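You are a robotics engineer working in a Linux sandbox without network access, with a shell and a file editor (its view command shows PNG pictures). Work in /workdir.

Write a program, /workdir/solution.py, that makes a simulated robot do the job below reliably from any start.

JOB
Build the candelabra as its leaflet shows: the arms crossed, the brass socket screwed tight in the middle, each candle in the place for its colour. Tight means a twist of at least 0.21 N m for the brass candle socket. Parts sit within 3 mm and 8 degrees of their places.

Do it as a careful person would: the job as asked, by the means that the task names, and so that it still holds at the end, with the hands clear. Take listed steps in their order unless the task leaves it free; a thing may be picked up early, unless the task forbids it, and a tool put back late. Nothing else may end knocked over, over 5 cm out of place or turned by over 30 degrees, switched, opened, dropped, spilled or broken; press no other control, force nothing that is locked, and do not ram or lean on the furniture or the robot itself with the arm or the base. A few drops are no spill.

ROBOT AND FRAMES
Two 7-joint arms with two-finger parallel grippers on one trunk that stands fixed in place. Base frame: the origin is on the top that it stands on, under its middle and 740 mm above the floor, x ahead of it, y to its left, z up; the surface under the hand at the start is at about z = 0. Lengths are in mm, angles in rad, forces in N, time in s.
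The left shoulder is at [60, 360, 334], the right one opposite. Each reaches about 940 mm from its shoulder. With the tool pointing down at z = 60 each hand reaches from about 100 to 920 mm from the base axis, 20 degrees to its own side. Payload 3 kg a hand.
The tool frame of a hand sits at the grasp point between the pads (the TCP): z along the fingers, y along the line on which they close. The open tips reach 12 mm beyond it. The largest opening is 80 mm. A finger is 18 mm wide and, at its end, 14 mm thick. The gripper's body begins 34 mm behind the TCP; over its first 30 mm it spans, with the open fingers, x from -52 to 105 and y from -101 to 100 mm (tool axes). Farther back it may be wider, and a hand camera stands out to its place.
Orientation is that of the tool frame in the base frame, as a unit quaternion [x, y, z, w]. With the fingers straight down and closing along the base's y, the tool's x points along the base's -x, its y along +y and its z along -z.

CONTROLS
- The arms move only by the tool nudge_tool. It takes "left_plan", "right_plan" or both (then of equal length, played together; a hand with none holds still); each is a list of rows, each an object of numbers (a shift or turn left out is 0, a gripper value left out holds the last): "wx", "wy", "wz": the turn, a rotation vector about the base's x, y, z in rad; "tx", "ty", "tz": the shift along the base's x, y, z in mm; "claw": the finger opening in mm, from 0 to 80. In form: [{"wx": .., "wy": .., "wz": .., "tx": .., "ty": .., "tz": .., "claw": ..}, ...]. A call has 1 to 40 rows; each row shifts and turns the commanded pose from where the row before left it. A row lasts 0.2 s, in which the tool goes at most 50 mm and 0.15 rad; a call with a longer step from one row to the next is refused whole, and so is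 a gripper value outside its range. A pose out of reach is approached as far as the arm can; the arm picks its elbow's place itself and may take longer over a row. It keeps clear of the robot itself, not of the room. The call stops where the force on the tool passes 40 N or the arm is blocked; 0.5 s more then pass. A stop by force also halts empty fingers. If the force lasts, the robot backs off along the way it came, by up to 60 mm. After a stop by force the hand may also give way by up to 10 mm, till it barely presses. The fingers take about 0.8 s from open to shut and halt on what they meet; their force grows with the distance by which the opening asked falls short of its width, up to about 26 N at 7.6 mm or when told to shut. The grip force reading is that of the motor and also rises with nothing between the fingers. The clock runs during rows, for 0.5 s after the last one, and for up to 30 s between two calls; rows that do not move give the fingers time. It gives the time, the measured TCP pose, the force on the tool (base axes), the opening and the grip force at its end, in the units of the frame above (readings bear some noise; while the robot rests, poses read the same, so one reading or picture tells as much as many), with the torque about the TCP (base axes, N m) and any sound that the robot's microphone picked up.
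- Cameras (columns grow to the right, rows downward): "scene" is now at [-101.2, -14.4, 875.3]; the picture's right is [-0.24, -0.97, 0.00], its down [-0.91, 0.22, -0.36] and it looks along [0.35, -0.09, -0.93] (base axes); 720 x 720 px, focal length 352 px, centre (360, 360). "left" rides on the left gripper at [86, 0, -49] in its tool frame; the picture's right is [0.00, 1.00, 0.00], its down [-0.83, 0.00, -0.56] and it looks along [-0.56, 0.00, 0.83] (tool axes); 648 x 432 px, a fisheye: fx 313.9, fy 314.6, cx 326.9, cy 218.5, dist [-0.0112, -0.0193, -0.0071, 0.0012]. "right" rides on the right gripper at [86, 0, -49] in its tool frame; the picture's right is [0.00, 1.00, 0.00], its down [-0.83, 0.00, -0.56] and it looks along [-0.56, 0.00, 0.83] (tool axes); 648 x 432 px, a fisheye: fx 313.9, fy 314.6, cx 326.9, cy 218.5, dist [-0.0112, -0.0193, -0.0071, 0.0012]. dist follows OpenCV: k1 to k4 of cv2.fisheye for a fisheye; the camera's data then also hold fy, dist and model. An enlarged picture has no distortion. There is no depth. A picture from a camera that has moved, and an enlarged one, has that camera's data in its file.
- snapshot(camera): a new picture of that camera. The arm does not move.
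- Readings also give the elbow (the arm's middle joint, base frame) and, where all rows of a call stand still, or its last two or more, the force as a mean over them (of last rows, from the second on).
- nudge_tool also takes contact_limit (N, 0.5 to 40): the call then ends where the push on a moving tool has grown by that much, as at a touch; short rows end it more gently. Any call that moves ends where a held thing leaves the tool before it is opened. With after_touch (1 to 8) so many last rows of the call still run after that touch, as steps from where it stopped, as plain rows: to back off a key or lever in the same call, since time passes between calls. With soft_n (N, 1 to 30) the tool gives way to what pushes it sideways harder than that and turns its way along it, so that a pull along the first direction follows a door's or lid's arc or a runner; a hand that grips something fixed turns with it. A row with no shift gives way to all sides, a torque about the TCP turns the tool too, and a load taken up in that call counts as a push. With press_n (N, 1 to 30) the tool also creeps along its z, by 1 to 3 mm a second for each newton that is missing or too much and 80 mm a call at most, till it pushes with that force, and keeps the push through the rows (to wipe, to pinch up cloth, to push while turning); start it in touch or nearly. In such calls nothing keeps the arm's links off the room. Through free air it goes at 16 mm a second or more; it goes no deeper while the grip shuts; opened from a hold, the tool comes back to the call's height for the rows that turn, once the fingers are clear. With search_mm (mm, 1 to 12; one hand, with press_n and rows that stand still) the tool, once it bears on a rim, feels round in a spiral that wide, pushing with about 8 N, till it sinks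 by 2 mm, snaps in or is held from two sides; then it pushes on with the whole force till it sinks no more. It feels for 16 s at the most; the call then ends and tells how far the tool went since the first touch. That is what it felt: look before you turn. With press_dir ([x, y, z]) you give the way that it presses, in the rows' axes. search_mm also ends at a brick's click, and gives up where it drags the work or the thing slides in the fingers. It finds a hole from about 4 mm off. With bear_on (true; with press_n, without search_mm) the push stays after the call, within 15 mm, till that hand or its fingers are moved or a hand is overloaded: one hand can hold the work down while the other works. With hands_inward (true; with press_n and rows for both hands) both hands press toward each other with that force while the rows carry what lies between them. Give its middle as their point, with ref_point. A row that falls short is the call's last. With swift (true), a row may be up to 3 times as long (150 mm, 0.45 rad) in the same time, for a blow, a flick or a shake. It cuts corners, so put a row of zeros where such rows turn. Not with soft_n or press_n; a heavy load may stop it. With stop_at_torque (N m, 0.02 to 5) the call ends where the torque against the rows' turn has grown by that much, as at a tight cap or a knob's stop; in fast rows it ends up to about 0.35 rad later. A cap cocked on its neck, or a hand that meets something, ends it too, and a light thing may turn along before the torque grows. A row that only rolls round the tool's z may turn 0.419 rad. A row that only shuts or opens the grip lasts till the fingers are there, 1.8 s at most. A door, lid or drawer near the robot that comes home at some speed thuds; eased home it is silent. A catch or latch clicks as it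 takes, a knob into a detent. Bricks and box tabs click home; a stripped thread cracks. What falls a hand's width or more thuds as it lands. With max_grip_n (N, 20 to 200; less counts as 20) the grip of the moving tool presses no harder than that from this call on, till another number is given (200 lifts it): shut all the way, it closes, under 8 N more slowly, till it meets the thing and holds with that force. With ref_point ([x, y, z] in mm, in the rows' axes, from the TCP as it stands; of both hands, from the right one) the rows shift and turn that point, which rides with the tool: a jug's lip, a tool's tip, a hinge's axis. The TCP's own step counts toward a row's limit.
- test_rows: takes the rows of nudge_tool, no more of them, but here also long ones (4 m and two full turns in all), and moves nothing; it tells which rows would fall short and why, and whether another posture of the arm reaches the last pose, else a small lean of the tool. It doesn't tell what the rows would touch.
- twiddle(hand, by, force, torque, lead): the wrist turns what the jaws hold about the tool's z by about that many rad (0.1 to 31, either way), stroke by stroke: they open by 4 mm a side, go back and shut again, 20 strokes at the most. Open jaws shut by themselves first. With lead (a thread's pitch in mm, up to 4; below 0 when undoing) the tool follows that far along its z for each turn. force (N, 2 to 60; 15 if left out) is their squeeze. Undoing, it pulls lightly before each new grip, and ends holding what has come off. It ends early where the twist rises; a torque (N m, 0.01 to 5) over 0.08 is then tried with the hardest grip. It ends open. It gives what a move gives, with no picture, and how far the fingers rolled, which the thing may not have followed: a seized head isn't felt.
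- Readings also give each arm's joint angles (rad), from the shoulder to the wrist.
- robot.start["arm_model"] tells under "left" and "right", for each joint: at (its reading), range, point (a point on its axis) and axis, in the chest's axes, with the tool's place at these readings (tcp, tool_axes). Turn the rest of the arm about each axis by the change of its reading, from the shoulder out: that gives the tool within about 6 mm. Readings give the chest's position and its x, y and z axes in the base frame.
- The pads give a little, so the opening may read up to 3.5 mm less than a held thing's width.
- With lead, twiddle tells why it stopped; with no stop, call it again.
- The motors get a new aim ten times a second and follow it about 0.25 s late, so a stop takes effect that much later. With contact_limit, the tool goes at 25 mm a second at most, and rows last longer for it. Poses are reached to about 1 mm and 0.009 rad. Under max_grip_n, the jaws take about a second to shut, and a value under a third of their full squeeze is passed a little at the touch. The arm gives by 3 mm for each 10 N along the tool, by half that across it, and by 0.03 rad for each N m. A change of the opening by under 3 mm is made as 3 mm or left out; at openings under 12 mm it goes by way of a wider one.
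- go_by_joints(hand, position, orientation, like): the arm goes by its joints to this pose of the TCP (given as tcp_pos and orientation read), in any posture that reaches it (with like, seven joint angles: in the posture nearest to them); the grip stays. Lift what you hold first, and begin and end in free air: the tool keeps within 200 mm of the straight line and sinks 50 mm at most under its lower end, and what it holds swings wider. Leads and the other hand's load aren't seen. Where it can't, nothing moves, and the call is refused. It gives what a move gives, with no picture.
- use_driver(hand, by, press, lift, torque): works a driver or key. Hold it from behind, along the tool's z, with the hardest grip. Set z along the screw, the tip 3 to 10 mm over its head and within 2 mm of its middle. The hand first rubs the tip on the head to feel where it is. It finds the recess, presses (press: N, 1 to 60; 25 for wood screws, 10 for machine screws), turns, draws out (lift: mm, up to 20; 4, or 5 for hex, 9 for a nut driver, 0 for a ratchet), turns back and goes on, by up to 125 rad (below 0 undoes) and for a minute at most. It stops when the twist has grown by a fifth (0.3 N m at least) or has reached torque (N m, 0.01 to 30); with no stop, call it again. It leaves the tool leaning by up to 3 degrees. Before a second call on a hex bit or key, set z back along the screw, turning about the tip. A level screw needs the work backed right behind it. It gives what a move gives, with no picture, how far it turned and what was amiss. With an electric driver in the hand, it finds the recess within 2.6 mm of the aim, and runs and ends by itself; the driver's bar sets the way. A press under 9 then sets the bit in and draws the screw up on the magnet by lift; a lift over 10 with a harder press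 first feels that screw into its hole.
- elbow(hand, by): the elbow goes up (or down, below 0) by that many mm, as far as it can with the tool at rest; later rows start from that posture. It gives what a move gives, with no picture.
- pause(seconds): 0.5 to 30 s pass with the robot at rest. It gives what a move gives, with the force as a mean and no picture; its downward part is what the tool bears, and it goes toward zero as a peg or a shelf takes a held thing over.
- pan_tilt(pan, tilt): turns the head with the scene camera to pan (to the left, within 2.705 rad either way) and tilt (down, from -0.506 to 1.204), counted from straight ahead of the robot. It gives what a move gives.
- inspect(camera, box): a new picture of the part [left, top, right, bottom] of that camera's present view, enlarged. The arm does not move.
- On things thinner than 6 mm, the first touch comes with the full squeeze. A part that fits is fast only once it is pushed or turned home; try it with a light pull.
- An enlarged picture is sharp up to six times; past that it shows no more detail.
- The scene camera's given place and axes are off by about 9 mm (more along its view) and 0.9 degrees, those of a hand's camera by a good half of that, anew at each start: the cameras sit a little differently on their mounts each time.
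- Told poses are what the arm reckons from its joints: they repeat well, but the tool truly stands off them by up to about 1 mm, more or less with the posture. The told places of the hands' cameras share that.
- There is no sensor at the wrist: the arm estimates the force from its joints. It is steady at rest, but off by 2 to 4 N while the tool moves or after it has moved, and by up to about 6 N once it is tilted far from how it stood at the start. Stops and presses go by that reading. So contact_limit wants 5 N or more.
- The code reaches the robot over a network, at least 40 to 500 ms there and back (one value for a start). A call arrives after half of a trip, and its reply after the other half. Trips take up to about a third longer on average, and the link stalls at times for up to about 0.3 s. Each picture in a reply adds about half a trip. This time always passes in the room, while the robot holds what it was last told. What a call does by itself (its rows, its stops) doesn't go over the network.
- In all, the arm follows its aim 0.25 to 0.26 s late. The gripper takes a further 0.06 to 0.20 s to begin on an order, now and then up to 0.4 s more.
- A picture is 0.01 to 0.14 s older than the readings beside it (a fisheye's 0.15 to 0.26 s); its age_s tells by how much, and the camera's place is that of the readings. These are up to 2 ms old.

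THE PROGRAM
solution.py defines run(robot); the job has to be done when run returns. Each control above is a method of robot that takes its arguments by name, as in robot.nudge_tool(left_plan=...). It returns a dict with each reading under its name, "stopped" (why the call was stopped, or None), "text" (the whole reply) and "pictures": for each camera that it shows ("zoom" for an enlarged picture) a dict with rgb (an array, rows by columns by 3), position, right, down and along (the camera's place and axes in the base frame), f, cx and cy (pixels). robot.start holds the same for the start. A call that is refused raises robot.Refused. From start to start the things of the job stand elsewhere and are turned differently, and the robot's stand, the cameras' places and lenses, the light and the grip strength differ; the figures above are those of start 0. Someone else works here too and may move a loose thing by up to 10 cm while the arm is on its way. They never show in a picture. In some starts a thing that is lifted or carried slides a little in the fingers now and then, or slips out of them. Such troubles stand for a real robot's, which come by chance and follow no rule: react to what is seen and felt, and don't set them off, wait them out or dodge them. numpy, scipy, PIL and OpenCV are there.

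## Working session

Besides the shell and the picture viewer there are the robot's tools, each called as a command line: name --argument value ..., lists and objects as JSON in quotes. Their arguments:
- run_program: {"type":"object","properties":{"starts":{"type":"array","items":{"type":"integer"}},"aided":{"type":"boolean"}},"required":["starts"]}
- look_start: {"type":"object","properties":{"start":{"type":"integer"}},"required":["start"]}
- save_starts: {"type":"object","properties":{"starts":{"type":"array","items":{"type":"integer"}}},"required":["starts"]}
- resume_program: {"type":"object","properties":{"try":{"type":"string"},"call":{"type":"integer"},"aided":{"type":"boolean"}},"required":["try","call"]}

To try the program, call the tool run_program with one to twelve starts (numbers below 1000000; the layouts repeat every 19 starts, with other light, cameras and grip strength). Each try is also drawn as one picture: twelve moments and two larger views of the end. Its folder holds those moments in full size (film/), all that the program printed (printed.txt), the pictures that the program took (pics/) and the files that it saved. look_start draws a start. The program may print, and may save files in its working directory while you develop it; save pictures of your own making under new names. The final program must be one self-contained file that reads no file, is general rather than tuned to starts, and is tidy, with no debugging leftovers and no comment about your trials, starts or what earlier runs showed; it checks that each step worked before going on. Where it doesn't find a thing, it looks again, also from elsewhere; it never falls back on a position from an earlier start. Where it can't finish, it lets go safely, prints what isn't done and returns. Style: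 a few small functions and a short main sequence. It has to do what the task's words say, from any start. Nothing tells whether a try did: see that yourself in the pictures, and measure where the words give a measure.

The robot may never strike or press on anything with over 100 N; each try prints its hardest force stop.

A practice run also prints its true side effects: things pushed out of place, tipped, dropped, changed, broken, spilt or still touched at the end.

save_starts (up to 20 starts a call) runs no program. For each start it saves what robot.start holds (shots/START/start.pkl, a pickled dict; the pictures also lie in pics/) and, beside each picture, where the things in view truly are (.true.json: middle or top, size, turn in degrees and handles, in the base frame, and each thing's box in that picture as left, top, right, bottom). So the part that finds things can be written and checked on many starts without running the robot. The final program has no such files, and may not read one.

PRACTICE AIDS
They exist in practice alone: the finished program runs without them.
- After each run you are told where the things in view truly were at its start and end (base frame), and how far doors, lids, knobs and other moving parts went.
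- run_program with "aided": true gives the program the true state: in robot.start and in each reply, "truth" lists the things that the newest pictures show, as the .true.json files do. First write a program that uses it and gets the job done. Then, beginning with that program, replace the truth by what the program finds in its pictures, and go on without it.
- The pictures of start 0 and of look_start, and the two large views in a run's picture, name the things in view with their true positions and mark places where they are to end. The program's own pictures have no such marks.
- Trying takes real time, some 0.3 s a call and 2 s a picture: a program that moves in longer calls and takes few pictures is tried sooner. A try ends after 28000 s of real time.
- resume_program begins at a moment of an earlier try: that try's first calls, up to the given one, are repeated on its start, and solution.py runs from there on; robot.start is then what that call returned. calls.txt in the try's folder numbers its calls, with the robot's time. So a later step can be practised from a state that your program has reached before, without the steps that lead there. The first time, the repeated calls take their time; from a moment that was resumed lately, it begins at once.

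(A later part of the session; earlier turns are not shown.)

```bash
cd /workdir; cat src/h_work.py
```

```text
# ---------------------------------------------------------------- handling the parts

LEAD = 1.25     # of the thread
TWIST = 0.26    # N m
DRAG = {LONG_ARM: 0.016, SHORT_ARM: 0.028}      # how far the socket turns the arms along as it is tightened


def measure(shape, frame, view, reach, slack, yaws=(0,), step=0.7):
    """Fits a shape near the frame where it is expected. Reach is how far to search along each axis."""
    frames = [pose(frame[:3, 3], about(2, yaw) @ frame[:3, :3]) for yaw in yaws]
    return fit(shape, frames, view, grid(reach, step), slack, blur_mm=0.6 * step)


def squared_up(foot, view):
    """Turns the foot's frame till the edges of the stem's square top run along its axes."""
    rgb, strip = view.rgb.astype(np.float32), np.stack(np.mgrid[3.6:5.7:0.05, -3.6:3.7:0.1, 119.3:120], -1)[:, :, 0]

    def sharpness(frame):
        sides = [view.project(carry(rolled(frame, yaw), strip)).astype(np.float32) for yaw in HEADINGS[::6]]
        return sum((np.diff(cv2.remap(rgb, side, None, cv2.INTER_LINEAR).mean(1), axis=0) ** 2).sum() for side in sides)

    return max((rolled(foot, yaw) for yaw in np.arange(-0.3, 0.3, 0.005)), key=sharpness)


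def close_up(hand, kind, frame, radius=42):
    return hand.look(carry(frame, (0, 0, max(kind.height - 30, kind.height / 2))), radius)


def locate(cell, hand, part):
    """Looks closely at a part, unless it is hidden, and corrects its pose. One that has dropped may be propped up on another."""
    kind, turns = part.kind, part.kind.keyed or part.on_side()
    view, yaws = close_up(hand, kind, part.frame), (-0.08, 0, 0.08) if turns else (0,)
    view.cover = np.vstack([NOTHING] + [other.balls() for other in cell.parts if other is not part])
    if view.covered(part.balls()[:, :3]).mean() > 0.6:
        return
    frame, seen = measure(kind.shape, part.frame, view, (5, 5, 6) if part.seat else (13, 13, 0),
                          (3, 3, 3 if part.seat else 0.5, 0, 0, 0.1 * turns), yaws)
    if seen < (0.4 if kind is PAN else 0.3):
        frame, seen = measure(kind.shape, raised(part.frame, 7), view, (10, 10, 6), (3, 3, 3, 0.06, 0.06, 0.1 * turns), yaws, 1)
        if seen < 0.4 or part.seat:
            cell.refuted.append(part.middle())
            raise Setback('the %s is not where it was' % kind.name)
    part.frame = frame


def approach(cell, move):
    """Brings the open fingers around a part."""
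    hand, part = move.hand, move.part
    cell.handled, cell.tried = part, [part.frame @ move.grasp, move.goal @ move.grasp]
    if abs(hand.gap - part.opening()) > 3:
        hand.jaws(part.opening())
    travel(cell, hand, move.pick)
    hand.back = unit((forward(hand.side, move.pick)[0] - part.frame @ move.grasp)[:3, 3])
    hand.rest()
    if part.kind.shape:
        locate(cell, hand, part)
    tool = part.frame @ move.grasp
    if hand.glide(shifted(tool, 22 * hand.back)):
        hand.probe(22, 5, 10)
    if norm((hand.tool - tool)[:3, 3]) > 3.5:
        raise Setback('the fingers did not get around the ' + part.kind.name)


def grip(hand, kind, span):
    hand.jaws(0)
    if not (-5.5 < hand.gap + 1 - span < 3.5 if kind.shape else hand.gap > 4):
        hand.jaws(span + 16)
        raise Setback('the fingers missed the ' + kind.name)


def seize(cell, move):
    hand, part = move.hand, move.part
    approach(cell, move)
    grip(hand, part.kind, part.kind.height if abs(move.grasp[2, 1]) > 0.7 else part.kind.width)
    hand.part, hand.hold, hand.span = part, inv(hand.tool) @ part.frame, hand.gap


def take(cell, move):
    """Lifts a part, unless it is held already. It is put back if there is no way out with it."""
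    hand = move.hand
    if not hand.part:
        seize(cell, move)
        hand.glide(raised(hand.aim, 45), 12)
        if find_way(cell, hand, move.put) is None:
            hand.probe(45, 5, 8)
            let_go(hand)
            raise Setback('no way out with the ' + move.part.kind.name)


def measure_hold(hand):
    """Finds how the held part sits in the fingers, where it may have slid, leant or turned."""
    kind, axes, pivot = hand.part.kind, hand.tool[:3, :3], pose((0, 0, 3))
    view, fits = hand.look(carry(hand.tool @ hand.hold, (0, 0, kind.height / 2)), 34), []
    offsets = (grid((3, 2, 5), 0.7) + (0, 0, 2)) @ axes.T
    for yaw in sorted(grid([0.28 * kind.keyed], 0.035)[:, 0], key=abs):
        leans = (0, -0.03, 0.03, -0.07, 0.07, -0.12, 0.12) if kind.keyed else (0, -0.12, 0.12)
        frames = [hand.tool @ pivot @ pose(axes=turn((0, lean, yaw))) @ inv(pivot) @ hand.hold for lean in leans]
        fits.append(fit(kind.shape, frames, view, offsets, (2, 2, 2, 0.01, 0.05, 0.05 * kind.keyed), axes))
    frame, seen = max(fits, key=lambda result: result[1])
    if seen < 0.22:
        raise Setback('the %s does not sit well in the fingers' % kind.name)
    hand.hold = inv(hand.tool) @ frame


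def measure_peg(cell, hand, seat, yaw):
    """Looks at the peg from two heights and at the held part. Gives the part's place."""
    peg, top = raised(cell.place(seat), -seat.level), carry(cell.place(seat), (0, 0, seat.entry))
    on_stem = seat.peg is FOOT.shape
    stack = np.vstack([NOTHING] + [part.balls() for part in cell.parts if part.seat and on_stem])
    hand.rest(0.8)
    if seat.kind.keyed:
        measure_hold(hand)
    far = hand.look(top - (0, 0, 75), 80) if on_stem else hand.look(top - (0, 0, 10), 40)
    far.cover = np.vstack([stack, placed(hand.tool, hand.load())])
    slack = (2, 2, 0.6, 0.002, 0.002, 0.05 * on_stem)
    found, seen = measure(seat.peg, peg, far, (11, 11, 0), slack)
    if seen < 0.25:
        raise Setback('the place for the %s is not where it was' % seat.kind.name)
    shift = (found - peg)[:3, 3] * (1, 1, 0)
    hand.glide(upright(top + shift + (0, 0, 28), yaw) @ inv(hand.hold), rest=3)
    measure_hold(hand)
    near = hand.look(top + shift - (0, 0, 8), 18 if on_stem else 28)
    near.cover = stack[stack[:, 2] < 105]
    found, seen = refine(seat.peg, found, [far, near], slack)
    if seat.kind.keyed:
        yaw += difference(peg, squared_up(found, near))[5] + DRAG[seat.kind]
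    return upright(carry(found, (0, 0, seat.level + seat.entry)) - (0, 0, seat.entry), yaw)


def let_go(hand):
    part, hand.part = hand.part, None
    part.frame = hand.tool @ hand.hold
    hand.jaws(part.opening() - 4)


def lower(cell, hand, seat, yaw):
    """Brings the held part down on its peg. Tells whether it went on."""
    place = measure_peg(cell, hand, seat, yaw)
    if not seat.kind.keyed:
        place = upright(place[:3, 3], yaw_of(hand.tool @ hand.hold))
    hand.glide(raised(place, seat.entry + 7) @ inv(hand.hold), 12)
    hand.probe(seat.entry - seat.drop - seat.thread + 6.5, 2.5, 9 if seat.arm else 14)
    home = place[2, 3] + seat.drop + seat.thread + 3
    if (hand.tool @ hand.hold)[2, 3] > home:
        hand.feel_in(8)
        place = hand.tool @ hand.hold
    cell.put_seat(seat, place[:3, 3])
    return (hand.tool @ hand.hold)[2, 3] < home


def sighted(hand, kind, place):
    """The pose of a part that is seen to sit in a place, or None."""
    reach, yaws = ((2, 2, 5), np.linspace(-0.1, 0.1, 7)) if kind.keyed else ((4, 4, 5), [0])
    frame, seen = measure(kind.shape, place, close_up(hand, kind, place, 75 if kind.keyed else 42), reach,
                          (1, 1, 3, 0.03, 0.03, 0.1 * kind.keyed), yaws)
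    miss = difference(place, frame)
    if seen > 0.25 and norm(miss[:2]) < 5 and abs(miss[2]) < 3.5 and abs(miss[3:]).max() < 0.14:
        return upright(place[:3, 3], yaw_of(frame))


def sits(cell, part, seat, above, *hands):
    """Tells by a picture whether a part sits so far above its seat; in doubt, looks from elsewhere too."""
    place = raised(cell.place(seat), above)
    for hand in concatenated(hands, islice(lookouts(cell, place[:3, 3]), 2)):
        frame = sighted(hand, part.kind, place)
        if frame is not None:
            part.frame, part.seat = frame, seat
            return True
    return False


def put_on(cell, move, seat):
    hand, part = move.hand, move.part
    travel(cell, hand, move.put, raised(move.goal @ move.grasp, seat.entry - seat.drop + 75))
    for _ in range(4):
        if lower(cell, hand, seat, yaw_of(move.goal)):
            break
        hand.lift()
    else:
        raise Setback('the %s would not go on' % part.kind.name)
    let_go(hand)
    hand.glide(raised(hand.aim, seat.entry - seat.drop + 30), 15, rest=2)
    if not sits(cell, part, seat, seat.thread, hand):
        raise Setback('the %s is not in its place' % part.kind.name)


def bear_on(hand):
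    """Grips the socket and bears down on it, so that the foot stays put."""
    grip(hand, BRASS_SOCKET, BRASS_SOCKET.width)
    hand.glide(raised(hand.aim, -4))


def stroke(hand, angle):
    """Turns the socket by an angle. Tells whether it went the whole way."""
    bear_on(hand)
    through = hand.glide(raised(rolled(hand.aim, angle), angle * LEAD / (2 * np.pi)), 12, stop_at_torque=TWIST)
    hand.jaws(BRASS_SOCKET.width + 12)
    return through


def tighten(hand):
    """Turns the socket in small steps till it resists. Gives its twist: the drop in torque as the fingers open."""
    bear_on(hand)
    slack = hand.torque[2]
    for _ in range(14):
        hand.glide(rolled(hand.aim, -0.05))
        if hand.torque[2] - slack > TWIST + 0.04:
            break
    strained = hand.torque[2]
    hand.jaws(BRASS_SOCKET.width + 12)
    return strained - hand.torque[2]


def screw(cell, seat):
    """Screws the socket down till it is measured to be tight."""
    socket = cell.seated(seat)
    move = plan_stroke(cell, socket, lambda angle: 8 / angle)
    if not move:
        raise Setback('no way to turn the brass socket')
    hand, angle = move.hand, difference(socket.frame, move.goal)[5]
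    approach(cell, move)
    start, turned = raised(hand.aim, (cell.place(seat) - socket.frame)[2, 3] + 3), 0
    while turned < 45:
        hand.glide(start)
        turned -= angle
        if not stroke(hand, angle) or turned > 30:
            hand.glide(start)
            if tighten(hand) > TWIST:
                hand.glide(raised(hand.aim, 40), 15, rest=2)
                if sits(cell, socket, seat, 0, hand):
                    return
                break
    raise Setback('the brass socket is not down and tight')


def slide(cell, move, opening):
    """Slides a part over the table with the fingers this far open, and forgets it: it may have turned or rolled."""
    approach(cell, move)
    move.hand.jaws(opening)
    if move.hand.gap < 4:
        move.hand.jaws(move.part.opening())
        raise Setback('the fingers missed the ' + move.part.kind.name)
    move.hand.glide(raised(move.goal @ move.grasp, 1), 5, contact_limit=15)
    move.hand.jaws(move.part.opening())
    move.hand.lift()
    cell.parts.remove(move.part)


def topple(cell, part):
    """Pushes over an arm or a pan that rests on its edge, with a finger against its top face."""
    tools = [around((*part.middle()[:2], 29), *choice) for choice in product(yaw_of(part.frame) + ALONG, TILTS)]
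    move = plan_sliding(cell, part, tools, [shifted(part.frame, -42 * unit(part.frame[:3, 2] * (1, 1, 0)))])
    if move:
        slide(cell, move, part.opening())
    return bool(move)


def tow(cell, part):
    """Pulls a part out of a corner."""
    move = plan_towing(cell, part)
    if move:
        slide(cell, move, part.opening() * part.hooks())
    return bool(move)


def swivel(cell, part):
    """Turns the candelabra so that it no longer overhangs a part."""
    move = plan_swivelling(cell, part)
    if move:
        angle = difference(move.part.frame, move.goal)[5]
        approach(cell, move)
        grip(move.hand, BRASS_SOCKET, BRASS_SOCKET.width)
        cell.put_foot(rolled(cell.foot.frame, angle))
        move.hand.glide(raised(rolled(move.hand.aim, angle), 2), 6)
        move.hand.jaws(BRASS_SOCKET.width + 12)
        move.hand.lift()
        track_foot(cell)
        orient(cell)
    return bool(move)


def relocate(cell, part, suits):
    """Carries a part to a free spot. One that is left to fall over there is forgotten."""
    move = plan_setting_aside(cell, part, suits)
    if not move:
        return False
    hand, tool, inverted = move.hand, move.goal @ move.grasp, part.lies() and not part.on_side()
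    take(cell, move)
    travel(cell, hand, move.put, raised(tool, HOVER))
    hand.glide(raised(tool, 12))
    hand.probe(13, 2.5, 8)
    if part is cell.foot:
        cell.put_foot(move.goal)
    let_go(hand)
    part.frame = move.goal if lean_of(move.goal) > 1 else upright(move.goal[:3, 3] * (1, 1, 0), yaw_of(move.goal))
    part.vetted = not part.lies()
    if inverted:
        cell.parts.remove(part)
    hand.lift()
    return True


def free(cell, part, suits):
    """Carries, tows or topples a part, whichever is safer where it is. Tells whether there was a way."""
    if cell.held() or part is cell.foot:
        return relocate(cell, part, suits)
    if part.kind in (*ARMS, PAN) and part.on_side():
        return topple(cell, part) or tow(cell, part)
    if pick_cost(cell, part, TILTS, cell.hands) > 5:
        return tow(cell, part) or relocate(cell, part, suits)
    return relocate(cell, part, suits) or tow(cell, part)


def set_aside(cell, part, suits=lambda frame: True):
    """Brings a part nearer to standing on a free spot, or else takes a neighbour out of its way. Tells whether it did."""
    cell.handled = part
    if free(cell, part, suits) or swivel(cell, part):
        return True
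    gaps = {other: clearance(other.balls(), part.balls()) for kind in KINDS[2:] for other in cell.loose(kind) if other is not part}
    near = [other for other in sorted(gaps, key=gaps.get) if gaps[other] < 90 and not cell.held()]
    part.vetted = not any(free(cell, other, lambda frame: norm(frame[:3, 3] - part.middle()) > 200) for other in near)
    return not part.vetted
```

```bash
cd /workdir; cat src/g_cell.py
```

```text
# ---------------------------------------------------------------- planning moves

HEADINGS = np.arange(24) * np.pi / 12
TILTS = (0, 0.25, 0.5, 0.6, -0.25, -0.5, -0.7, -0.9, -1.05)
SKEWS = np.add.outer((0, np.pi), (-0.5, -0.25, 0.25, 0.5)).ravel()
ALONG = np.r_[0, np.pi, SKEWS]
HOVER = 50
NOTHING = np.zeros((0, 4))


class Cell:
    """The two hands and what is known to stand on the table."""

    def __init__(self, robot):
        self.hands = [Hand(robot, side) for side in SIDES]
        self.troubles = (Setback, robot.Refused)
        self.room = np.vstack([TRUNK, chain((560, -760, 150), (560, 760, 150), 150, 28), (600 + FAR, 0, 0, FAR)])
        self.parts, self.handled, self.views = [], None, []
        self.setbacks, self.site_ready = 0, False
        self.tried, self.failed = [], []    # tool poses of this attempt at a step, and of those that went wrong
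        self.refuted = []                   # places where a close look did not bear out a part

    @property
    def foot(self):
        return next((part for part in self.parts if part.kind is FOOT), None)

    def put_foot(self, frame):
        """Notes where the foot stands, with all that is seated on it."""
        change = upright(frame[:3, 3] * (1, 1, 0), yaw_of(frame)) @ inv(self.foot.frame)
        for part in self.built():
            part.frame = change @ part.frame

    def put_seat(self, seat, at):
        """Notes where a seat is found: its arm turns on the stem, and the foot moves by the rest."""
        if seat.arm:
            stem = pose(self.foot.frame[:3, 3])
            angle = bearing(at - stem[:3, 3]) - bearing(self.place(seat)[:3, 3] - stem[:3, 3])
            for part in self.parts:
                if part.seat and seat.arm in (part.seat, part.seat.arm):
                    part.frame = rolled(stem, angle) @ inv(stem) @ part.frame
        self.put_foot(shifted(self.foot.frame, at - self.place(seat)[:3, 3]))

    def built(self):
        return [part for part in self.parts if part.seat or part.kind is FOOT]

    def seated(self, seat):
        return next((part for part in self.parts if part.seat is seat), None)

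    def place(self, seat):
        """Where a seat is now. The arms have some play on the stem."""
        arm = seat.arm and self.seated(seat.arm)
        return (arm.frame @ inv(seat.arm.place) if arm else self.foot.frame) @ seat.place

    def loose(self, kind):
        return [part for part in self.parts if part.kind is kind and not part.seat]

    def missing(self):
        needed = Counter([FOOT, RACK] + [seat.kind for seat in STEPS])
        return list((needed - Counter(part.kind for part in self.parts)).elements())

    def floor(self):
        """The height over which the hands are clear of the things that have not been found."""
        return max((kind.height + 15 for kind in self.missing()), default=0)

    def held(self):
        return next((hand.part for hand in self.hands if hand.part), None)

    def ready_first(self):
        return sorted(self.hands, key=Hand.parked)

    def other(self, hand):
        return self.hands[hand is self.hands[0]]

    def things(self, *without):
        """The balls of the room and of the parts on the table."""
        return np.vstack([self.room] + [part.balls() for part in self.parts if part not in without])

    def obstacles(self, hand, *without):
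        """What stands in a hand's way while the other arm is parked."""
        return np.vstack([self.things(hand.part, *without), self.other(hand).body(PARKED)])


def find_way(cell, hand, q, after=None):
    """A clear way to a posture: from where the arm is, or from the pick of a move with its part in the fingers."""
    part = after.part if after else hand.part
    load = np.vstack([fingers(part.kind.width), placed(inv(after.grasp), part.kind.balls)]) if after else hand.load()
    obstacles = np.vstack([cell.things(part, cell.other(hand).part), cell.other(hand).body()])
    way = route(hand.side, after.pick if after else hand.joints, q, obstacles, cell.floor(), load, hand.trail, hand.dead_ends)
    if way is not None and len(way) > 2:
        hand.trail = [*hand.trail[-10:], *way]
    return way


def travel(cell, hand, q, goal=None):
    """Takes an arm to a posture by a clear way."""
    way, hand.hover, hand.back = find_way(cell, hand, q), 0, UP
    if way is None:
        raise Setback('no clear way for the %s arm' % hand.side)
    for n in range(1, len(way)):
        if not hand.swing(way[n - 1], way[n], goal if n == len(way) - 1 else None):
            hand.dead_ends.append(way[n - 1:n + 1])
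            raise Setback('the %s arm did not get through' % hand.side)
    hand.hover = hand.aim[2, 3]


def park(cell, hand):
    if not hand.parked():
        travel(cell, hand, PARKED)


def visit(cell, hand, tool):
    """Takes a hand to a pose in free air, if it can get there."""
    obstacles = np.vstack([TABLE, cell.obstacles(hand)])
    q, strain = posture(hand.side, tool, obstacles, hand.joints)
    if strain > 3 or clearance(placed(tool, np.vstack([PALM, hand.load()])), obstacles) < 15:
        return False
    park(cell, cell.other(hand))
    if not hand.reaches(tool) or find_way(cell, hand, q) is None:
        return False
    travel(cell, hand, q, tool)
    hand.rest()
    return True


def lookouts(cell, point):
    """Takes the hands in turn to poses over a point of the candelabra; a held part is kept out of the line of sight."""
    height = max(part.balls()[:, 2].max() for part in cell.built()) + 55
    for aside, hand, off in product((-35, 0) if cell.held() else (0, 30, -30), cell.ready_first(), (0.8, -0.8, 0, 1.6, -1.6, 2.2, -2.2)):
        if visit(cell, hand, pose((*point[:2], height), pointing(hand.heading_to(point) + off)) @ pose((aside, 0, 0))):
            yield hand


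class Reach:
    """Rates tool poses that a hand comes down to from a hover, among given obstacles.

    It comes straight down, or into a tight spot along its fingers and with no room to spare."""

    def __init__(self, cell, hand, obstacles, gap, hover, touched=TABLE, tight=False):
        self.cell, self.hand, self.obstacles, self.hover, self.tight = cell, hand, obstacles, hover, tight
        self.body, self.touched, self.known = np.vstack([PALM, fingers(gap)]), touched, {}

    def __call__(self, tool):
        if label(tool) not in self.known:
            self.known[label(tool)] = self.rate(tool)
        return self.known[label(tool)]

    def rate(self, tool):
        """The cost of a tool pose, and the posture for the hover."""
        side, back = self.hand.side, -tool[:3, 2] if self.tight else UP
        way = np.linspace(tool, shifted(tool, self.hover * back), 4)
        room = clearance(placed(way, self.body), self.obstacles).min()
        if min(room + 5 * self.tight, clearance(placed(tool, PALM), self.touched)) < 3:
            return np.inf, None
        obstacles = np.vstack([TABLE, self.obstacles])
        low, low_strain = posture(side, tool, obstacles)
        high, high_strain = (None, np.inf) if low is None else posture(side, way[-1], obstacles, low)
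        if high is None or abs(high - low).max() > 0.9:
            return np.inf, None
        cost = max(low_strain, high_strain) + 0.12 * max(25 - room, 0) + 1.2 * (np.pi - lean_of(tool))
        cost += 3 * sum(norm((tool - past)[:2, 3]) < 25 and norm((tool - past)[:3, :3]) < 0.6 for past in self.cell.failed)
        return cost + 0.05 * abs(high - self.hand.joints).max(), high


def around(point, heading, tilt):
    """The tool pose with the pads' middle at a point, or as low over it as the table lets the finger tips go."""
    x, y, z = point
    return pose((x, y, max(z, 9 * (np.cos(tilt) + abs(np.sin(tilt))) + 1.8)), pointing(heading, tilt)) @ pose((0, 0, -3))


def grasps(part, tilts):
    """Tool poses that hold a part by its sides, or a stubby one by its ends. An arm is held askew, or it would hide the stem."""
    kind, axis = part.kind, bearing(part.frame[:, 2])
    if kind is FOOT:
        headings = yaw_of(part.frame) + HEADINGS[::6]
    elif kind.keyed:
        headings = yaw_of(part.frame) + SKEWS
    else:
        headings = axis + HEADINGS[::12] if part.on_side() else HEADINGS
    handles = list(product([carry(part.frame, (0, 0, kind.grip))], headings))
    handles += list(product([part.middle() + (0, 0, 5)], axis + HEADINGS[6::12])) * part.stubby()
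    return [around(point, heading, tilt) for (point, heading), tilt in product(handles, tilts)]


def handholds(part):
    """Tool poses by which a part can be towed: a long one by its middle or an end, another by its near side.

    An upright pan is hooked with one of the open fingers."""
    if part.kind.ends:
        ends = carry(part.frame, part.kind.ends)
        return [around(*choice) for choice in product([*ends, part.middle()], bearing(ends[1] - ends[0]) + ALONG, TILTS)]
    tools = [around(part.middle() - about(2, heading)[:, 0] * 0.23 * part.kind.width * np.sign(tilt), heading, tilt)
             for heading, tilt in product(HEADINGS, TILTS)]
    if part.hooks():
        return [raised(tool, 1.7) @ pose((0, side * (part.opening() / 2 + 7), 0)) for tool, side in product(tools, (-1, 1))]
    return tools


def poses_of(kind, frame):
    """The poses in which a part fills the same place."""
    return [rolled(frame, yaw) for yaw in ((0, np.pi) if kind.keyed else HEADINGS)]


def seat_reach(cell, hand, seat):
    obstacles = cell.obstacles(hand)
    beside = obstacles[norm(obstacles[:, :2] - cell.place(seat)[:2, 3], axis=1) > 17]
    return Reach(cell, hand, beside, seat.kind.width + 12, seat.entry - seat.drop + 75)


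def seat_cost(cell, hand, seat):
    reach = seat_reach(cell, hand, seat)
    return min(reach(tool)[0] for tool in grasps(Part(seat.kind, raised(cell.place(seat), seat.drop)), [0]))


@dataclass(eq=False)
class Move:
    cost: float
    hand: Hand
    part: Part
    grasp: np.ndarray       # the tool in the frame of the part
    pick: np.ndarray        # posture over the part
    goal: np.ndarray        # the part's pose when it is let go
    put: np.ndarray         # posture over the goal

    def stops(self):
        ends = ([] if self.hand.part else [(self.part.frame, self.pick)]) + [(self.goal, self.put)]
        return [tool for frame, q in ends for tool in (frame @ self.grasp, forward(self.hand.side, q)[0])]


def picks(cell, hand, part, tools, extra=NOTHING, tight=False):
    """Those of the tool poses in which an empty hand can get hold of a part: cost, grasp and the posture over it."""
    obstacles, found = np.vstack([cell.obstacles(hand, part), extra]), []
    reach = Reach(cell, hand, obstacles, part.opening(), HOVER, np.vstack([TABLE, part.balls()]), tight)
    for tool in tools:
        cost, over = reach(tool)
        if over is not None:
            sight = chain((raised(tool, HOVER) @ hand.camera)[:3, 3], tool[:3, 3], 7, 12)[:9]
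            grasp = inv(part.frame) @ tool
            found.append((cost + 3 * (clearance(sight, obstacles) < 0) + 1.5 * abs(grasp[2, 1]) + 0.4 * hand.parked(), grasp, over))
    return found


def pick_cost(cell, part, tilts, hands, extra=NOTHING):
    return min((cost for hand in hands for cost, _, _ in picks(cell, hand, part, grasps(part, tilts), extra)), default=np.inf)


def holds(cell, hand, part, tilts):
    """The picks of a part; while a part is held, only that hold."""
    if hand.part is part:
        return [(0, inv(hand.hold), hand.joints)]
    return [] if cell.held() else picks(cell, hand, part, grasps(part, tilts))


def moves(part, ways, goals, put):
    """The moves that join one of the ways to hold a part with one of its goals."""
    for (cost, grasp, over_part), goal in product(ways, goals):
        tool = goal @ grasp
        put_cost, over_goal = put(tool) if abs(tool[2, 1]) < 0.2 and tool[2, 2] < 0 else (np.inf, None)
        if over_goal is not None:
            yield Move(cost + put_cost + 0.15 * abs(over_goal - over_part).max(), put.hand, part, grasp, over_part, goal, over_goal)


def cheapest(cell, found):
    """The cheapest move that the robot can make, or None. The hand that it does not need is parked."""
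    barred = set()
    for move in sorted(found, key=lambda move: move.cost):
        if label(move.pick) not in barred:
            park(cell, cell.other(move.hand))
            if all(map(move.hand.reaches, move.stops())):
                if find_way(cell, move.hand, move.pick) is not None and find_way(cell, move.hand, move.put, move) is not None:
                    return move
                barred.add(label(move.pick))


def plan_seating(cell, seat):
    """The best way to take a part straight from above and seat it, or None."""
    goals = poses_of(seat.kind, raised(cell.place(seat), seat.drop))
    found = []
    for hand in cell.hands:
        put = seat_reach(cell, hand, seat)
        for part in cell.loose(seat.kind):
            if not part.lies():
                found += moves(part, holds(cell, hand, part, [0]), goals, put)
    return cheapest(cell, found)


def plan_stroke(cell, socket, toll):
    """The best clockwise turn that a hand can give the socket, or None. Toll tells the cost of each angle."""
    found = []
    for hand in cell.hands:
        reach = table_reach(cell, hand, socket)
        for cost, grasp, over in picks(cell, hand, socket, grasps(socket, [0])):
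            q = over
            for angle in HEADINGS[1:12]:
                before, (more, q) = q, reach(rolled(socket.frame, -angle) @ grasp)
                if q is None or abs(q - before).max() > 0.6:
                    break
                cost = max(cost, more)
                found.append(Move(cost + toll(angle), hand, socket, grasp, over, rolled(socket.frame, -angle), q))
    return cheapest(cell, [move for move in found if move.cost < np.inf])


def finished(foot, seats=STEPS):
    """The balls of the candelabra on a foot."""
    return np.vstack([placed(foot, FOOT.balls)] + [placed(foot @ seat.place, seat.kind.balls) for seat in seats])


def hemmed_in(cell, part, hands):
    """Tells whether none of the hands could take a part straight from above once the candelabra has grown."""
    seats = STEPS[:max(n for n, seat in enumerate(STEPS) if seat.kind is part.kind)]
    return part.lies() or pick_cost(cell, part, [0], hands, finished(cell.foot.frame, seats)) > 4


def rehearse(cell, foot):
    """How hard it is to reach the empty seats, and the candles in the rack, with the foot in this pose."""
    trial = copy(cell)
    trial.parts = [part for part in cell.parts if part.kind in (RACK, *CANDLES)]
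    if clearance(finished(foot), trial.things()) < 12:
        return np.inf
    trial.parts.append(Part(FOOT, foot))
    cost = 7 * any(hemmed_in(trial, part, cell.hands) for kind in CANDLES for part in trial.loose(kind))
    for seat in STEPS:
        if not cell.seated(seat):
            cost = max(cost, min(seat_cost(trial, hand, seat) for hand in cell.hands))
        trial.parts.append(Part(seat.kind, trial.place(seat), seat))
    return cost


def plan_swivelling(cell, part):
    """The best way to turn the screwed candelabra by its empty brass socket off a part that is under an arm, or None."""
    def pans(angle):
        return np.array([np.r_[(rolled(cell.foot.frame, -angle) @ seat.place)[:3, 3] + 15 * UP, 28] for seat in STEPS[7:11]])

    def room(angle):
        return norm(pans(angle)[:, :2] - part.middle()[:2], axis=1).min()

    @cache
    def toll(angle):
        swept = np.vstack([pans(some) for some in np.linspace(0, angle, 20)])
        if room(angle) < 50 or clearance(swept, cell.things(*cell.built())) < 0:
            return np.inf
        return rehearse(cell, rolled(cell.foot.frame, -angle)) + angle + 0.1 * max(75 - room(angle), 0)

    if room(0) < 50 and cell.seated(STEPS[6]) and cell.loose(RED) and not cell.held():
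        return plan_stroke(cell, cell.seated(STEPS[6]), toll)


def free_spots(cell, part, obstacles):
    """A few places on the table with much room around them, the nearer the better."""
    spots = grid((200, 400), 20) + (370, 0)
    obstacles = obstacles[obstacles[:, 2] - obstacles[:, 3] < 250]
    gaps, way = cdist(spots, obstacles[:, :2]) - obstacles[:, 3], norm(spots - part.frame[:2, 3], axis=1)
    size = (norm(part.kind.balls[:, :2], axis=1) + part.kind.balls[:, 3]).max()
    tall = obstacles[:, 2] + obstacles[:, 3] > 55
    merit = np.minimum(gaps.min(1) - size, 40) + np.minimum(gaps[:, tall].min(1), 220 if part is cell.foot else 130) / 2
    merit -= 0.03 * way + 0.5 * np.maximum(300 - cdist(spots, [(60, 360), (60, -360)]).min(1), 0)
    for _ in range(12):
        best = merit.argmax()
        yield np.r_[spots[best], 0]
        merit[norm(spots - spots[best], axis=1) < 70] = -np.inf


def table_reach(cell, hand, part, tight=False):
    return Reach(cell, hand, cell.obstacles(hand, part), part.opening(), HOVER, TABLE, tight)


def landings(part, spot):
    """The poses over a spot in which a part may be let go on its way to standing.

    The hand that has turned a part cannot come as low as the table, so the part may have to fall a little."""
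    if not part.lies() or part.on_side():
        poses = [pose(spot + (0, 0, part.lies() * max(25 - part.kind.grip, 0)))]
    else:
        poses = [pose(spot + (0, 0, 57), about(0, 1.35) @ about(2, spin)) for spin in HEADINGS]
    return [rolled(frame, yaw) for frame in poses for yaw in HEADINGS]


def stands_up(cell, part, limit):
    """Tells whether a hand can stand a lying part up on the spot at less than this cost."""
    goals = landings(part, part.middle() * (1, 1, 0))
    return any(move.cost < limit for hand in cell.hands
               for move in moves(part, picks(cell, hand, part, grasps(part, TILTS)), goals, table_reach(cell, hand, part)))


def plan_setting_aside(cell, part, suits):
    """The best way to stand a part on a free spot, one that suits if there is any, or None.

    A lying part that cannot be stood up as it lies is laid down where it can be."""
    kind = part.kind
    ways = {hand: holds(cell, hand, part, TILTS) for hand in cell.hands}
    obstacles = np.vstack([cell.things(*cell.built()) if part is cell.foot else cell.things(part)]
                          + [finished(cell.foot.frame, STEPS[:4])] * (part is not cell.foot))
    spots = list(free_spots(cell, part, obstacles)) * any(ways.values())
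    for choosy, lying, spot in product((True, False), sorted({False, part.lies()}), spots):
        laid = shifted(part.frame, spot - part.middle() * (1, 1, 0))
        goals = [rolled(laid, yaw) for yaw in HEADINGS[::2]] if lying else landings(part, spot)
        goals = [goal for goal in goals if clearance(placed(goal, kind.balls), obstacles) > 8]
        if goals and (not choosy or suits(upright(spot))):
            goals = [goal for goal in goals if not lying or stands_up(cell, Part(kind, goal), 7 if choosy else 10)]
            move = cheapest(cell, [move for hand in cell.hands for move in moves(part, ways[hand], goals, table_reach(cell, hand, part))])
            if move:
                return move


def plan_sliding(cell, part, tools, goals, tight=False):
    """The best way to move the fingers level from one of the tool poses, as far as to one of the goals, or None."""
    def direct(move):
        way = np.linspace(part.frame, move.goal, 7) @ move.grasp
        body = placed(way, np.vstack([PALM, fingers(part.opening())]))
        return clearance(body, cell.things(part)).min() > -5 * tight and trails(move.hand.side, move.pick, way, cell.things(part))

    return cheapest(cell, filter(direct, [move for hand in cell.hands for move in moves(
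        part, picks(cell, hand, part, tools, NOTHING, tight), goals, table_reach(cell, hand, part, tight))]))


def plan_towing(cell, part):
    """The best way to slide a part to where it is easy to take, or None."""
    def passable(by):
        way = placed(np.linspace(part.frame, shifted(part.frame, by), 12), part.kind.balls)
        gaps, aside = clearance(way, cell.things(part)), abs(way[..., 1]).max(1)
        return by.any() and (part.middle() + by)[0] > 150 and aside[-1] < max(aside[0] + 1, 410) and gaps.min() > min(gaps[0] - 2, 2)

    goals = [shifted(part.frame, by) for by in filter(passable, grid((140, 140, 0), 70))]
    trial = copy(cell)
    trial.parts = [other for other in cell.parts if other is not part]
    costs = [pick_cost(trial, Part(part.kind, goal), TILTS[::2], cell.hands) for goal in goals]
    for tight, limit in product((False, True), (3, 4.5)):
        move = plan_sliding(cell, part, handholds(part), [goal for goal, cost in zip(goals, costs) if cost < limit], tight)
        if move:
            return move
```

```bash
cd /workdir; cat src/i_survey.py src/j_calibrate.py src/k_main.py
```

```text
# ---------------------------------------------------------------- finding the things

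def tints(view):
    rgb = cv2.GaussianBlur(view.rgb.astype(np.float32), (0, 0), 0.8) + 3
    return rgb / rgb.sum(2, keepdims=True)


def table_tint(view):
    pixels = view.project(grid((130, 400, 0), 10) + (270, 0, 0))
    x, y = pixels[view.shows(pixels)].astype(int).T
    return np.median(tints(view)[y, x], 0)


def stands_out(tint, table):
    return norm(tint - table, axis=-1) > 0.075


def within(view, pixels):
    return cv2.fillConvexPoly(np.zeros(view.rgb.shape[:2], np.uint8), hull(pixels).astype(np.int32), 1) > 0


def hull(pixels):
    return cv2.convexHull(pixels.astype(np.float32))[:, 0]


def outline(view, kind, frame):
    return hull(view.project(carry(frame, kind.shape.edges(carry(inv(frame), view.eye))[0])))


def box_centre(points):
    return (points.min(0) + points.max(0)) / 2


def paint(mask, view, balls, value):
    for ball in balls[balls[:, 3] < FAR]:
        radius = (ball[3] + 3) * view.pixels_per_mm(ball[:3])
        cv2.circle(mask, tuple(map(int, view.project(ball[:3]))), int(radius + 1), value, -1)


def table_top(view, bare):
    """Marks the table in a picture: the hull of the largest patch of bare table."""
    _, labels, stats, _ = cv2.connectedComponentsWithStats(cv2.erode(bare, np.ones((5, 5))))
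    points = view.on_level(np.argwhere(labels == 1 + stats[1:, 4].argmax())[::3, ::-1], 0)
    corners = np.insert(hull(points[norm(points - view.eye, axis=1) < 900, :2]), 2, 0, 1)
    border = np.linspace(corners, np.roll(corners, -1, 0), 20, axis=1).reshape(-1, 3)
    return cv2.fillPoly(np.zeros_like(bare), [view.project(border).astype(np.int32)], 1)


def foreground(view, on_table):
    mask = stands_out(tints(view), table_tint(view)).astype(np.uint8)
    return mask & table_top(view, 1 - mask) if on_table else mask


def blobs(cell, view, stray):
    """Outlines of what stands on the table, well in view, outside the known parts.

    A stray part may also lie farther off, or touch the table's edge or something of the room."""
    mask = foreground(view, stray)
    paint(mask, view, cell.things()[0 if stray else len(cell.room):], 0)
    paint(mask, view, view.cover, 1)
    count, labels = cv2.connectedComponents(cv2.morphologyEx(mask, cv2.MORPH_CLOSE, np.ones((3, 3))))
    for number in range(1, count):
        pixels = np.argwhere(labels == number)[:, ::-1]
        points = view.on_level(hull(pixels), 15)
        steep = unit(view.eye - box_centre(points))[2] > (0.66 if stray else 0.76)
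        if len(pixels) > 50 and view.shows(pixels).all() and steep and cdist(points, points).max() < 380:
            yield hull(pixels)


def lumps(cell):
    """Clouds of points that fill unknown things over the table, as the pictures of the survey outline them."""
    layers = np.stack(np.mgrid[6:150:5, -40:720:4, -750:700:4], -1)[..., [1, 2, 0]]
    masks, solid = [foreground(view, True) for view in cell.views], np.zeros(layers.shape[:3], bool)
    for view, mask in zip(cell.views, masks):
        paint(mask, view, np.vstack([cell.things(), view.cover]), 2)
    for n, layer in enumerate(layers):
        marks = np.array([cv2.remap(mask, view.project(layer).astype(np.float32), None, cv2.INTER_NEAREST, borderValue=2)
                          for view, mask in zip(cell.views, masks)])
        solid[n] = (marks == 1).sum(0) > 2 + 2 * (marks == 0).sum(0)
        solid[n, solid[n]] = (cdist(layer[solid[n], :2], cell.room[:, :2]) - cell.room[:, 3] > 10 + layer[0, 0, 2]).all(1)
    labels = ndimage.label(ndimage.binary_dilation(solid, iterations=2))[0][solid]
    return [layers[solid][labels == number] for number, size in Counter(labels).most_common() if size > 15]


def stand_in(points):
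    """A part of no known kind that fills the points."""
    centre, way = points.mean(0), np.linalg.eigh(np.cov(points.T))[1][:, 2]
    frame = upright((*centre[:2], points[:, 2].min() - 8), bearing(way))
    local, along = carry(inv(frame), points), (points - centre) @ way
    (length, width), height = np.ptp(local[:, :2], axis=0) + 6, centre[2] - frame[2, 3]
    ends = tuple(carry(inv(frame), centre + far * way) for far in (along.min() + 8, along.max() - 8) if length > 60)
    balls = np.insert(local[::len(local) // 40 + 1], 3, 5, 1)
    width = np.clip(width if ends else max(length, width), 34, 60)
    return Part(Kind('stray part', None, balls, 2 * height, width, height, None, bool(ends), ends), frame)


def stances(kind):
    """For each way in which a kind of part can rest on the table: its poses about the origin."""
    for rest in rests(kind):
        if abs(rest[2, 2]) < 0.9:
            yaws = np.arange(0, 2 * np.pi, (5 if kind.keyed else 9) / kind.length())
        else:
            yaws = np.arange(0, np.pi, 5 / kind.length()) if kind.keyed and kind is not FOOT else [0]
        yield [upright((0, 0, 0), yaw) @ rest for yaw in yaws]


def guesses(view, blob, kind, hidden):
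    """The poses of a kind of part in which its outline is much like the blob. A share of it may be hidden."""
    rated, level, area = [], min(kind.height / 2, 30), cv2.contourArea(blob)
    middle = view.on_level(box_centre(blob), level)
    for frames in stances(kind):
        for frame in frames:
            frame = shifted(frame, middle * (1, 1, 0))
            shape = outline(view, kind, frame)
            if not 0.3 * (1 - hidden) < area / cv2.contourArea(shape) < 3.5:
                break
            common = cv2.intersectConvexConvex(blob, shape + box_centre(blob) - box_centre(shape))[0]
            rated.append((common / (area + cv2.contourArea(shape) - common),
                          shifted(frame, middle - view.on_level(box_centre(shape), level))))
    best = max([likeness for likeness, _ in rated] + [0.5])
    return [frame for likeness, frame in rated if likeness > (best - 0.15) * (1 - hidden)]


def fit_foot(shape, frame, view, reach=35, step=1.5):
    """Finds the foot near a frame, with a camera that may sit well off its told place."""
    return fit(shape, [frame], view, grid((reach, reach, 0), step), (9, 9, 9, 0.015, 0.015, 0), blur_mm=step / 1.5, coarse=(2.5, 1.8, 1.3))


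def identify(cell, hand, overview, blob, kinds, hidden):
    """Enlarges a blob and tells which part it is, if any."""
    def unlike(kind, mask):
        return norm(np.median(tint[mask], 0) - kind.tint) if mask.any() else 1

    points = overview.on_level(blob, 15)
    size = cdist(points, points).max()
    view, reach = hand.look(box_centre(points), size / 2 + 20), 10 + 0.06 * size
    tint, best, part = tints(view), 0.33, None
    shown = within(view, view.project(points)) & stands_out(tint, table_tint(overview))
    for kind in (kind for kind in kinds if unlike(kind, shown) < 0.13):
        step = 0.6 if kind is PAN else reach / 11
        offsets = grid((reach + hidden * max(kind.height, abs(size - kind.length())) / 2) * np.array([1, 1, 0]), step)
        for _, frames in groupby(guesses(overview, blob, kind, hidden), lambda frame: round(frame[2, 2])):
            frame, seen = fit_foot(BASE, next(frames), view) if kind is FOOT else fit(
                kind.shape, list(frames), view, offsets, (3, 3, 4, 0, 0, 0.1), blur_mm=0.73 * step)
            merit = seen - 2 * unlike(kind, shown & within(view, outline(view, kind, frame)))
            level = min(rests(kind), key=lambda rest: abs(rest - frame)[2, 2])[2, 3]
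            found = Part(kind, pose(view.on_level(view.project(frame[:3, 3]), level), frame[:3, :3]))
            gaps = clearance(found.balls()[:, None], cell.things())
            if merit > best and (gaps.min() > -18 or np.median(gaps) > 0):
                best, part = merit, found
    return part


def candles_in(hand, rack):
    """Finds the candles in the rack's holes and tells them by the tints at their tops."""
    view = hand.look(carry(rack.frame, (0, 0, 50)), 135)
    for x in np.arange(-2, 3) * 46:
        frame, seen = measure(TAPER, rack.frame @ pose((x, 0, 5)), view, (2, 2, 0), (1, 1, 0.5, 0, 0, 0))
        top = tints(view)[within(view, view.project(carry(frame, np.vstack([ring(7, z)[0] for z in (65, 80)]))))]
        for kind in CANDLES:
            if seen > 0.24 and (norm(top - kind.tint, axis=1) < 0.06).sum() > 0.55 * len(top):
                yield Part(kind, frame)


def scan(cell, hand, kinds, stray):
    """Adds the missing parts of these kinds that the hand's camera shows. A stray one is known by a piece of it."""
    def note(part):
        if part and part.kind in cell.missing() and all(norm(part.middle() - known.middle()) > 15 for known in cell.parts):
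            if sum(norm(part.middle() - place) < 35 for place in cell.refuted) < 2:
                cell.parts.append(part)

    view = hand.overview()
    view.cover = placed(hand.tool, np.vstack([hand.load(), PALM[:13]]))
    cell.views.append(view)
    for blob in list(blobs(cell, view, stray)):
        note(identify(cell, hand, view, blob, cell.missing() if stray else kinds, 0.7 * stray))
    for rack in cell.loose(RACK):
        if set(CANDLES) & set(cell.missing()) and unit(view.eye - rack.middle())[2] > 0.76:
            for candle in candles_in(hand, rack):
                note(candle)


def vantages(cell, hands, targets):
    """Takes the hands in turn to poses from which they look down on the targets."""
    for off, hand in product(np.roll((0, -1.1, 1.1), max(cell.setbacks - 1, 0)), hands):
        for target in targets(hand):
            camera = pose(axes=pointing(hand.heading_to(target) + off, -0.35)) @ hand.camera
            if visit(cell, hand, pose(target - 460 * camera[:3, 2], camera[:3, :3]) @ inv(hand.camera)):
                yield hand


def whole_table(hand):
    return np.array([(400, 200, 0), (330, 500, 0), (180, 130, 0)]) * (1, SIDES[hand.side], 1)


def survey(cell, kinds):
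    """Looks over the table till no part of these kinds is missing. The last ones may have rolled up against something."""
    stands, cell.views = islice(vantages(cell, cell.ready_first(), whole_table), 16), []
    while set(kinds) & set(cell.missing()):
        hand = next(stands, None)
        if hand is None:
            raise Setback('could not find: ' + ', '.join(kind.name for kind in cell.missing() if kind in kinds))
        scan(cell, hand, kinds, len(cell.views) >= 6)


def find_leaflet(cell):
    """Finds the leaflet, which leans toward the wall, and makes both obstacles."""
    frames = [upright(at + (480, 0, 0), yaw) for at in grid((120, 480, 0), 60) for yaw in (-0.05, 0, 0.05)]
    for hand in vantages(cell, cell.hands, whole_table):
        view = hand.overview()
        shown = [frame for frame in frames if view.shows(view.project(carry(frame, LEAFLET.lines[0][:60]))).all()]
        frame, seen = fit(LEAFLET, shown or frames, view, grid((32, 32, 0), 4), (10, 10, 1, 0, 0.02, 0.05), blur_mm=3)
        if seen > 0.7:
            face = [(14, y, -8) + share * SLANT for y in np.linspace(-198, 198, 16) for share in np.linspace(0.05, 0.97, 12)]
            wall = (frame[0, 3] + 190 + FAR, 0, 0, FAR)
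            cell.room = np.vstack([TRUNK, wall, placed(frame, np.insert(face, 3, 20, 1))])
            return
    raise Setback('could not find the leaflet')


def track_foot(cell):
    """Finds the foot anew near where it stood."""
    foot = cell.foot
    for hand in vantages(cell, cell.ready_first(), lambda hand: [foot.frame[:3, 3]]):
        frame, seen = fit_foot(SKIRT, foot.frame, hand.look(foot.frame[:3, 3], 190), 115, 2.2)
        if seen > 0.22:
            cell.site_ready = cell.site_ready and norm((frame - foot.frame)[:2, 3]) < 6
            return cell.put_foot(frame)
    raise Setback('could not find the foot')


def orient_stem(cell):
    """Measures how the square stem is turned."""
    foot = cell.foot
    for hand in islice(lookouts(cell, foot.middle()), 6):
        view = hand.look(carry(foot.frame, (0, 0, 125)), 18)
        frame, seen = measure(STEM, foot.frame, view, (2.8, 2.8, 0), (1, 1, 0.5, 0, 0, 0.1), np.arange(-0.8, 0.8, 0.1))
        if seen > 0.3:
            return cell.put_foot(squared_up(frame, view))
    raise Setback('could not tell how the foot is turned')


def orient_arm(cell, hand, arm):
    """Measures how a seated arm is turned; the foot is taken to turn with the long one. Tells whether it was seen."""
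    view = hand.look(arm.middle(), 125)
    view.cover = np.vstack([part.balls() for part in cell.built() if part is not arm])
    frame, seen = measure(arm.kind.shape, arm.frame, view, (2.8, 2.8, 0), (1, 1, 0.5, 0, 0, 0.1), np.arange(-1.56, 1.57, 0.02), 1.4)
    if seen > 0.25 and arm.kind is LONG_ARM:
        cell.put_foot(rolled(cell.foot.frame, difference(arm.frame, frame)[5]))
    elif seen > 0.25:
        arm.frame = upright(arm.frame[:3, 3], yaw_of(frame))
    return seen > 0.25


def orient(cell):
    """Measures how the candelabra is turned."""
    arms = [arm for arm in map(cell.seated, STEPS) if arm and arm.kind.keyed]
    if not arms:
        return orient_stem(cell)
    if not any(all(orient_arm(cell, hand, arm) for arm in arms) for hand in islice(lookouts(cell, cell.foot.middle()), 6)):
        raise Setback('could not tell how the arms are turned')
# ---------------------------------------------------------------- calibrating the cameras

def best_mount(foot, sights):
    """The camera's mount and the foot's place that agree best with the sightings of the foot."""
    marks = np.array([(0, 0, 8), (0, 0, 130)])

    def misfit(x):
        errors = [x[:3] / 6, x[3:6] / 0.01, (x[6:] - foot[:2, 3]) / 20]
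        for told, sighted in sights:
            seen = carry(sighted, marks)
            miss = carry(inv(told @ pose(x[:3], turn(x[3:6]))), marks + (*x[6:], 0)) - seen
            errors.append((miss - 0.8 * unit(seen) * (miss * unit(seen)).sum(1, keepdims=True)).ravel() / 0.25)
        return np.concatenate(errors)

    x = least_squares(misfit, np.r_[np.zeros(6), foot[:2, 3]], loss='soft_l1', x_scale='jac').x
    if abs(misfit(x)).max() > 12:
        raise Setback('the sights of the foot do not agree')
    return pose(x[:3], turn(x[3:6])), upright((*x[6:], 0), yaw_of(foot))


def calibrate(cell, hand):
    """Looks at the foot from several sides to learn how the camera sits on the hand."""
    foot, sights = cell.foot, []
    stands = [(0, 290, 0), (1.3, 180, 0), (1.2, 225, 70), (-1.2, 225, -50), (-1.3, 180, 0), (0, 180, 0),
              (0.7, 300, 0), (-0.7, 300, 0), (0.6, 190, 0), (-0.6, 190, 0), (2, 200, 0), (-2, 200, 0)]
    for tilt, (off, height, ahead) in product((0, -0.35, 0.35), stands):
        axes = pointing(hand.heading_to(foot.middle()) + off, tilt)
        if len(sights) < 6 and visit(cell, hand, pose(foot.frame[:3, 3] - axes @ (ahead, 0, height), axes)):
            view = hand.look(foot.middle(), 100)
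            found, seen = fit_foot(Compound((BASE, 0), (THREAD, 0)), foot.frame, view)
            if seen < 0.3:
                raise Setback('the foot is not where it was')
            sights.append((view.told, inv(view.frame) @ found))
            hand.mount, foot.frame = best_mount(foot.frame, sights)
    if len(sights) < 4:
        raise Setback('too few sights of the foot')
# ---------------------------------------------------------------- the job

def rise(cell):
    """Takes both hands up and back from where they start."""
    for hand in cell.hands:
        x, y, z = hand.aim[:3, 3]
        hand.glide(pose((min(x, 440), y, max(z, 400)), hand.aim[:3, :3]), 40)


def put_down(cell):
    if cell.held() and not set_aside(cell, cell.held()):
        raise Setback('no place to put down the ' + cell.held().kind.name)


def recover(cell):
    """Lifts the hands clear, looks where the foot is and forgets what may have moved."""
    cell.setbacks, cell.failed, cell.tried = cell.setbacks + 1, cell.failed + cell.tried, []
    for hand in cell.hands:
        hand.lift()
    if cell.foot and cell.held() is cell.foot:
        put_down(cell)
    if cell.foot:
        track_foot(cell)
    if cell.setbacks > 1 or not cell.site_ready:
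        put_down(cell)
    if cell.site_ready:
        orient(cell)
    doubtful = cell.parts if cell.setbacks % 4 == 0 or cell.handled and cell.handled.kind in CANDLES else [cell.handled]
    if not cell.held():
        cell.parts = [part for part in cell.parts if part in cell.built() or part.kind in KINDS and part not in doubtful]


def persist(cell, step, *arguments):
    """Does a step, and after a setback takes stock and tries again."""
    cell.setbacks, cell.failed, cell.tried, cell.refuted = 0, [], [], []
    for attempt in range(12):
        try:
            if attempt:
                recover(cell)
            return step(cell, *arguments)
        except cell.troubles as setback:
            print('Setback:', setback)
    raise Setback('gave up after twelve tries')


def prepare(cell):
    rise(cell)
    persist(cell, find_leaflet)
    persist(cell, survey, [FOOT])
    for hand in reversed(cell.hands):
        persist(cell, calibrate, hand)
    persist(cell, find_leaflet)


def choose_site(cell):
    """Chooses the way of the long arm; a foot that stands too cramped is first moved."""
    for limit in (4, 6, np.inf):
        choices = [rolled(cell.foot.frame, yaw) for yaw in (0, np.pi / 2)]
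        costs = [rehearse(cell, foot) for foot in choices]
        if min(costs) < limit:
            return cell.put_foot(choices[np.argmin(costs)])
        set_aside(cell, cell.foot, lambda foot: rehearse(cell, foot) < 3)
        survey(cell, KINDS)
        orient(cell)
    raise Setback('no room for the candelabra')


def clear_for(cell, part, hands):
    """Moves a part toward where one of the hands can take it straight from above. Tells whether anything was moved."""
    moved = set_aside(cell, part, lambda frame: not hemmed_in(cell, Part(part.kind, frame), hands))
    survey(cell, KINDS)
    return moved


def make_room(cell):
    """Settles where the candelabra is to grow, and moves the parts that it would hem in."""
    if not cell.site_ready:
        if not cell.seated(STEPS[1]):
            choose_site(cell)
        for part in cell.parts:
            part.vetted = False
        cell.site_ready = True
    for _ in range(60):
        doubtful = [part for kind in KINDS[2:] for part in cell.loose(kind) if not part.vetted]
        if not doubtful or cell.held():
            return
        doubtful[0].vetted = True
        if hemmed_in(cell, doubtful[0], cell.hands):
            clear_for(cell, doubtful[0], cell.hands)


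def dislodge(cell):
    """Takes something unknown that lies on the table or a known part to a free spot, where it may come to rest in a known way."""
    for stray in map(stand_in, lumps(cell)):
        if not cell.held() and min(clearance(stray.balls(), balls) for balls in [TABLE, *map(Part.balls, cell.parts)]) < 20:
            cell.parts.append(stray)
            return set_aside(cell, stray)


def take_stock(cell, seat):
    """Finds all the parts. One that is not found may have dropped into its seat, or lean on something."""
    if not cell.site_ready:
        orient(cell)
    try:
        survey(cell, KINDS)
    except Setback:
        part = Part(seat.kind, cell.place(seat))
        if cell.missing() != [seat.kind] or not sits(cell, part, seat, seat.thread):
            dislodge(cell)
            raise
        cell.parts.append(part)


def fill(cell, seat):
    """Puts a part in its seat; one that lies or stands awkwardly is first stood on a free spot."""
    take_stock(cell, seat)
    if cell.seated(seat):
        return
    make_room(cell)
    for _ in range(6):
        move = plan_seating(cell, seat)
        if move:
            take(cell, move)
            return put_on(cell, move, seat)
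        hands = [hand for hand in cell.hands if seat_cost(cell, hand, seat) < np.inf]
        spares = np.roll([cell.held()] if cell.held() else cell.loose(seat.kind), cell.setbacks)
        if not hands or not any(clear_for(cell, part, hands) for part in spares):
            break
    raise Setback('no way to bring the %s to its place' % seat.kind.name)


def withdraw(cell):
    """Puts down what is still held and takes the hands away."""
    for hand in cell.ready_first():
        hand.lift()
        put_down(cell)
        park(cell, hand)


def run(robot):
    cell = Cell(robot)
    try:
        prepare(cell)
        for seat in STEPS:
            persist(cell, fill, seat)
            if seat.thread:
                persist(cell, screw, seat)
                persist(cell, orient)
    except cell.troubles as setback:
        print('Not done (%s):' % setback, ', '.join(seat.kind.name for seat in STEPS if not cell.seated(seat)))
    try:
        withdraw(cell)
    except cell.troubles as setback:
        print('The hands are not parked:', setback)
```

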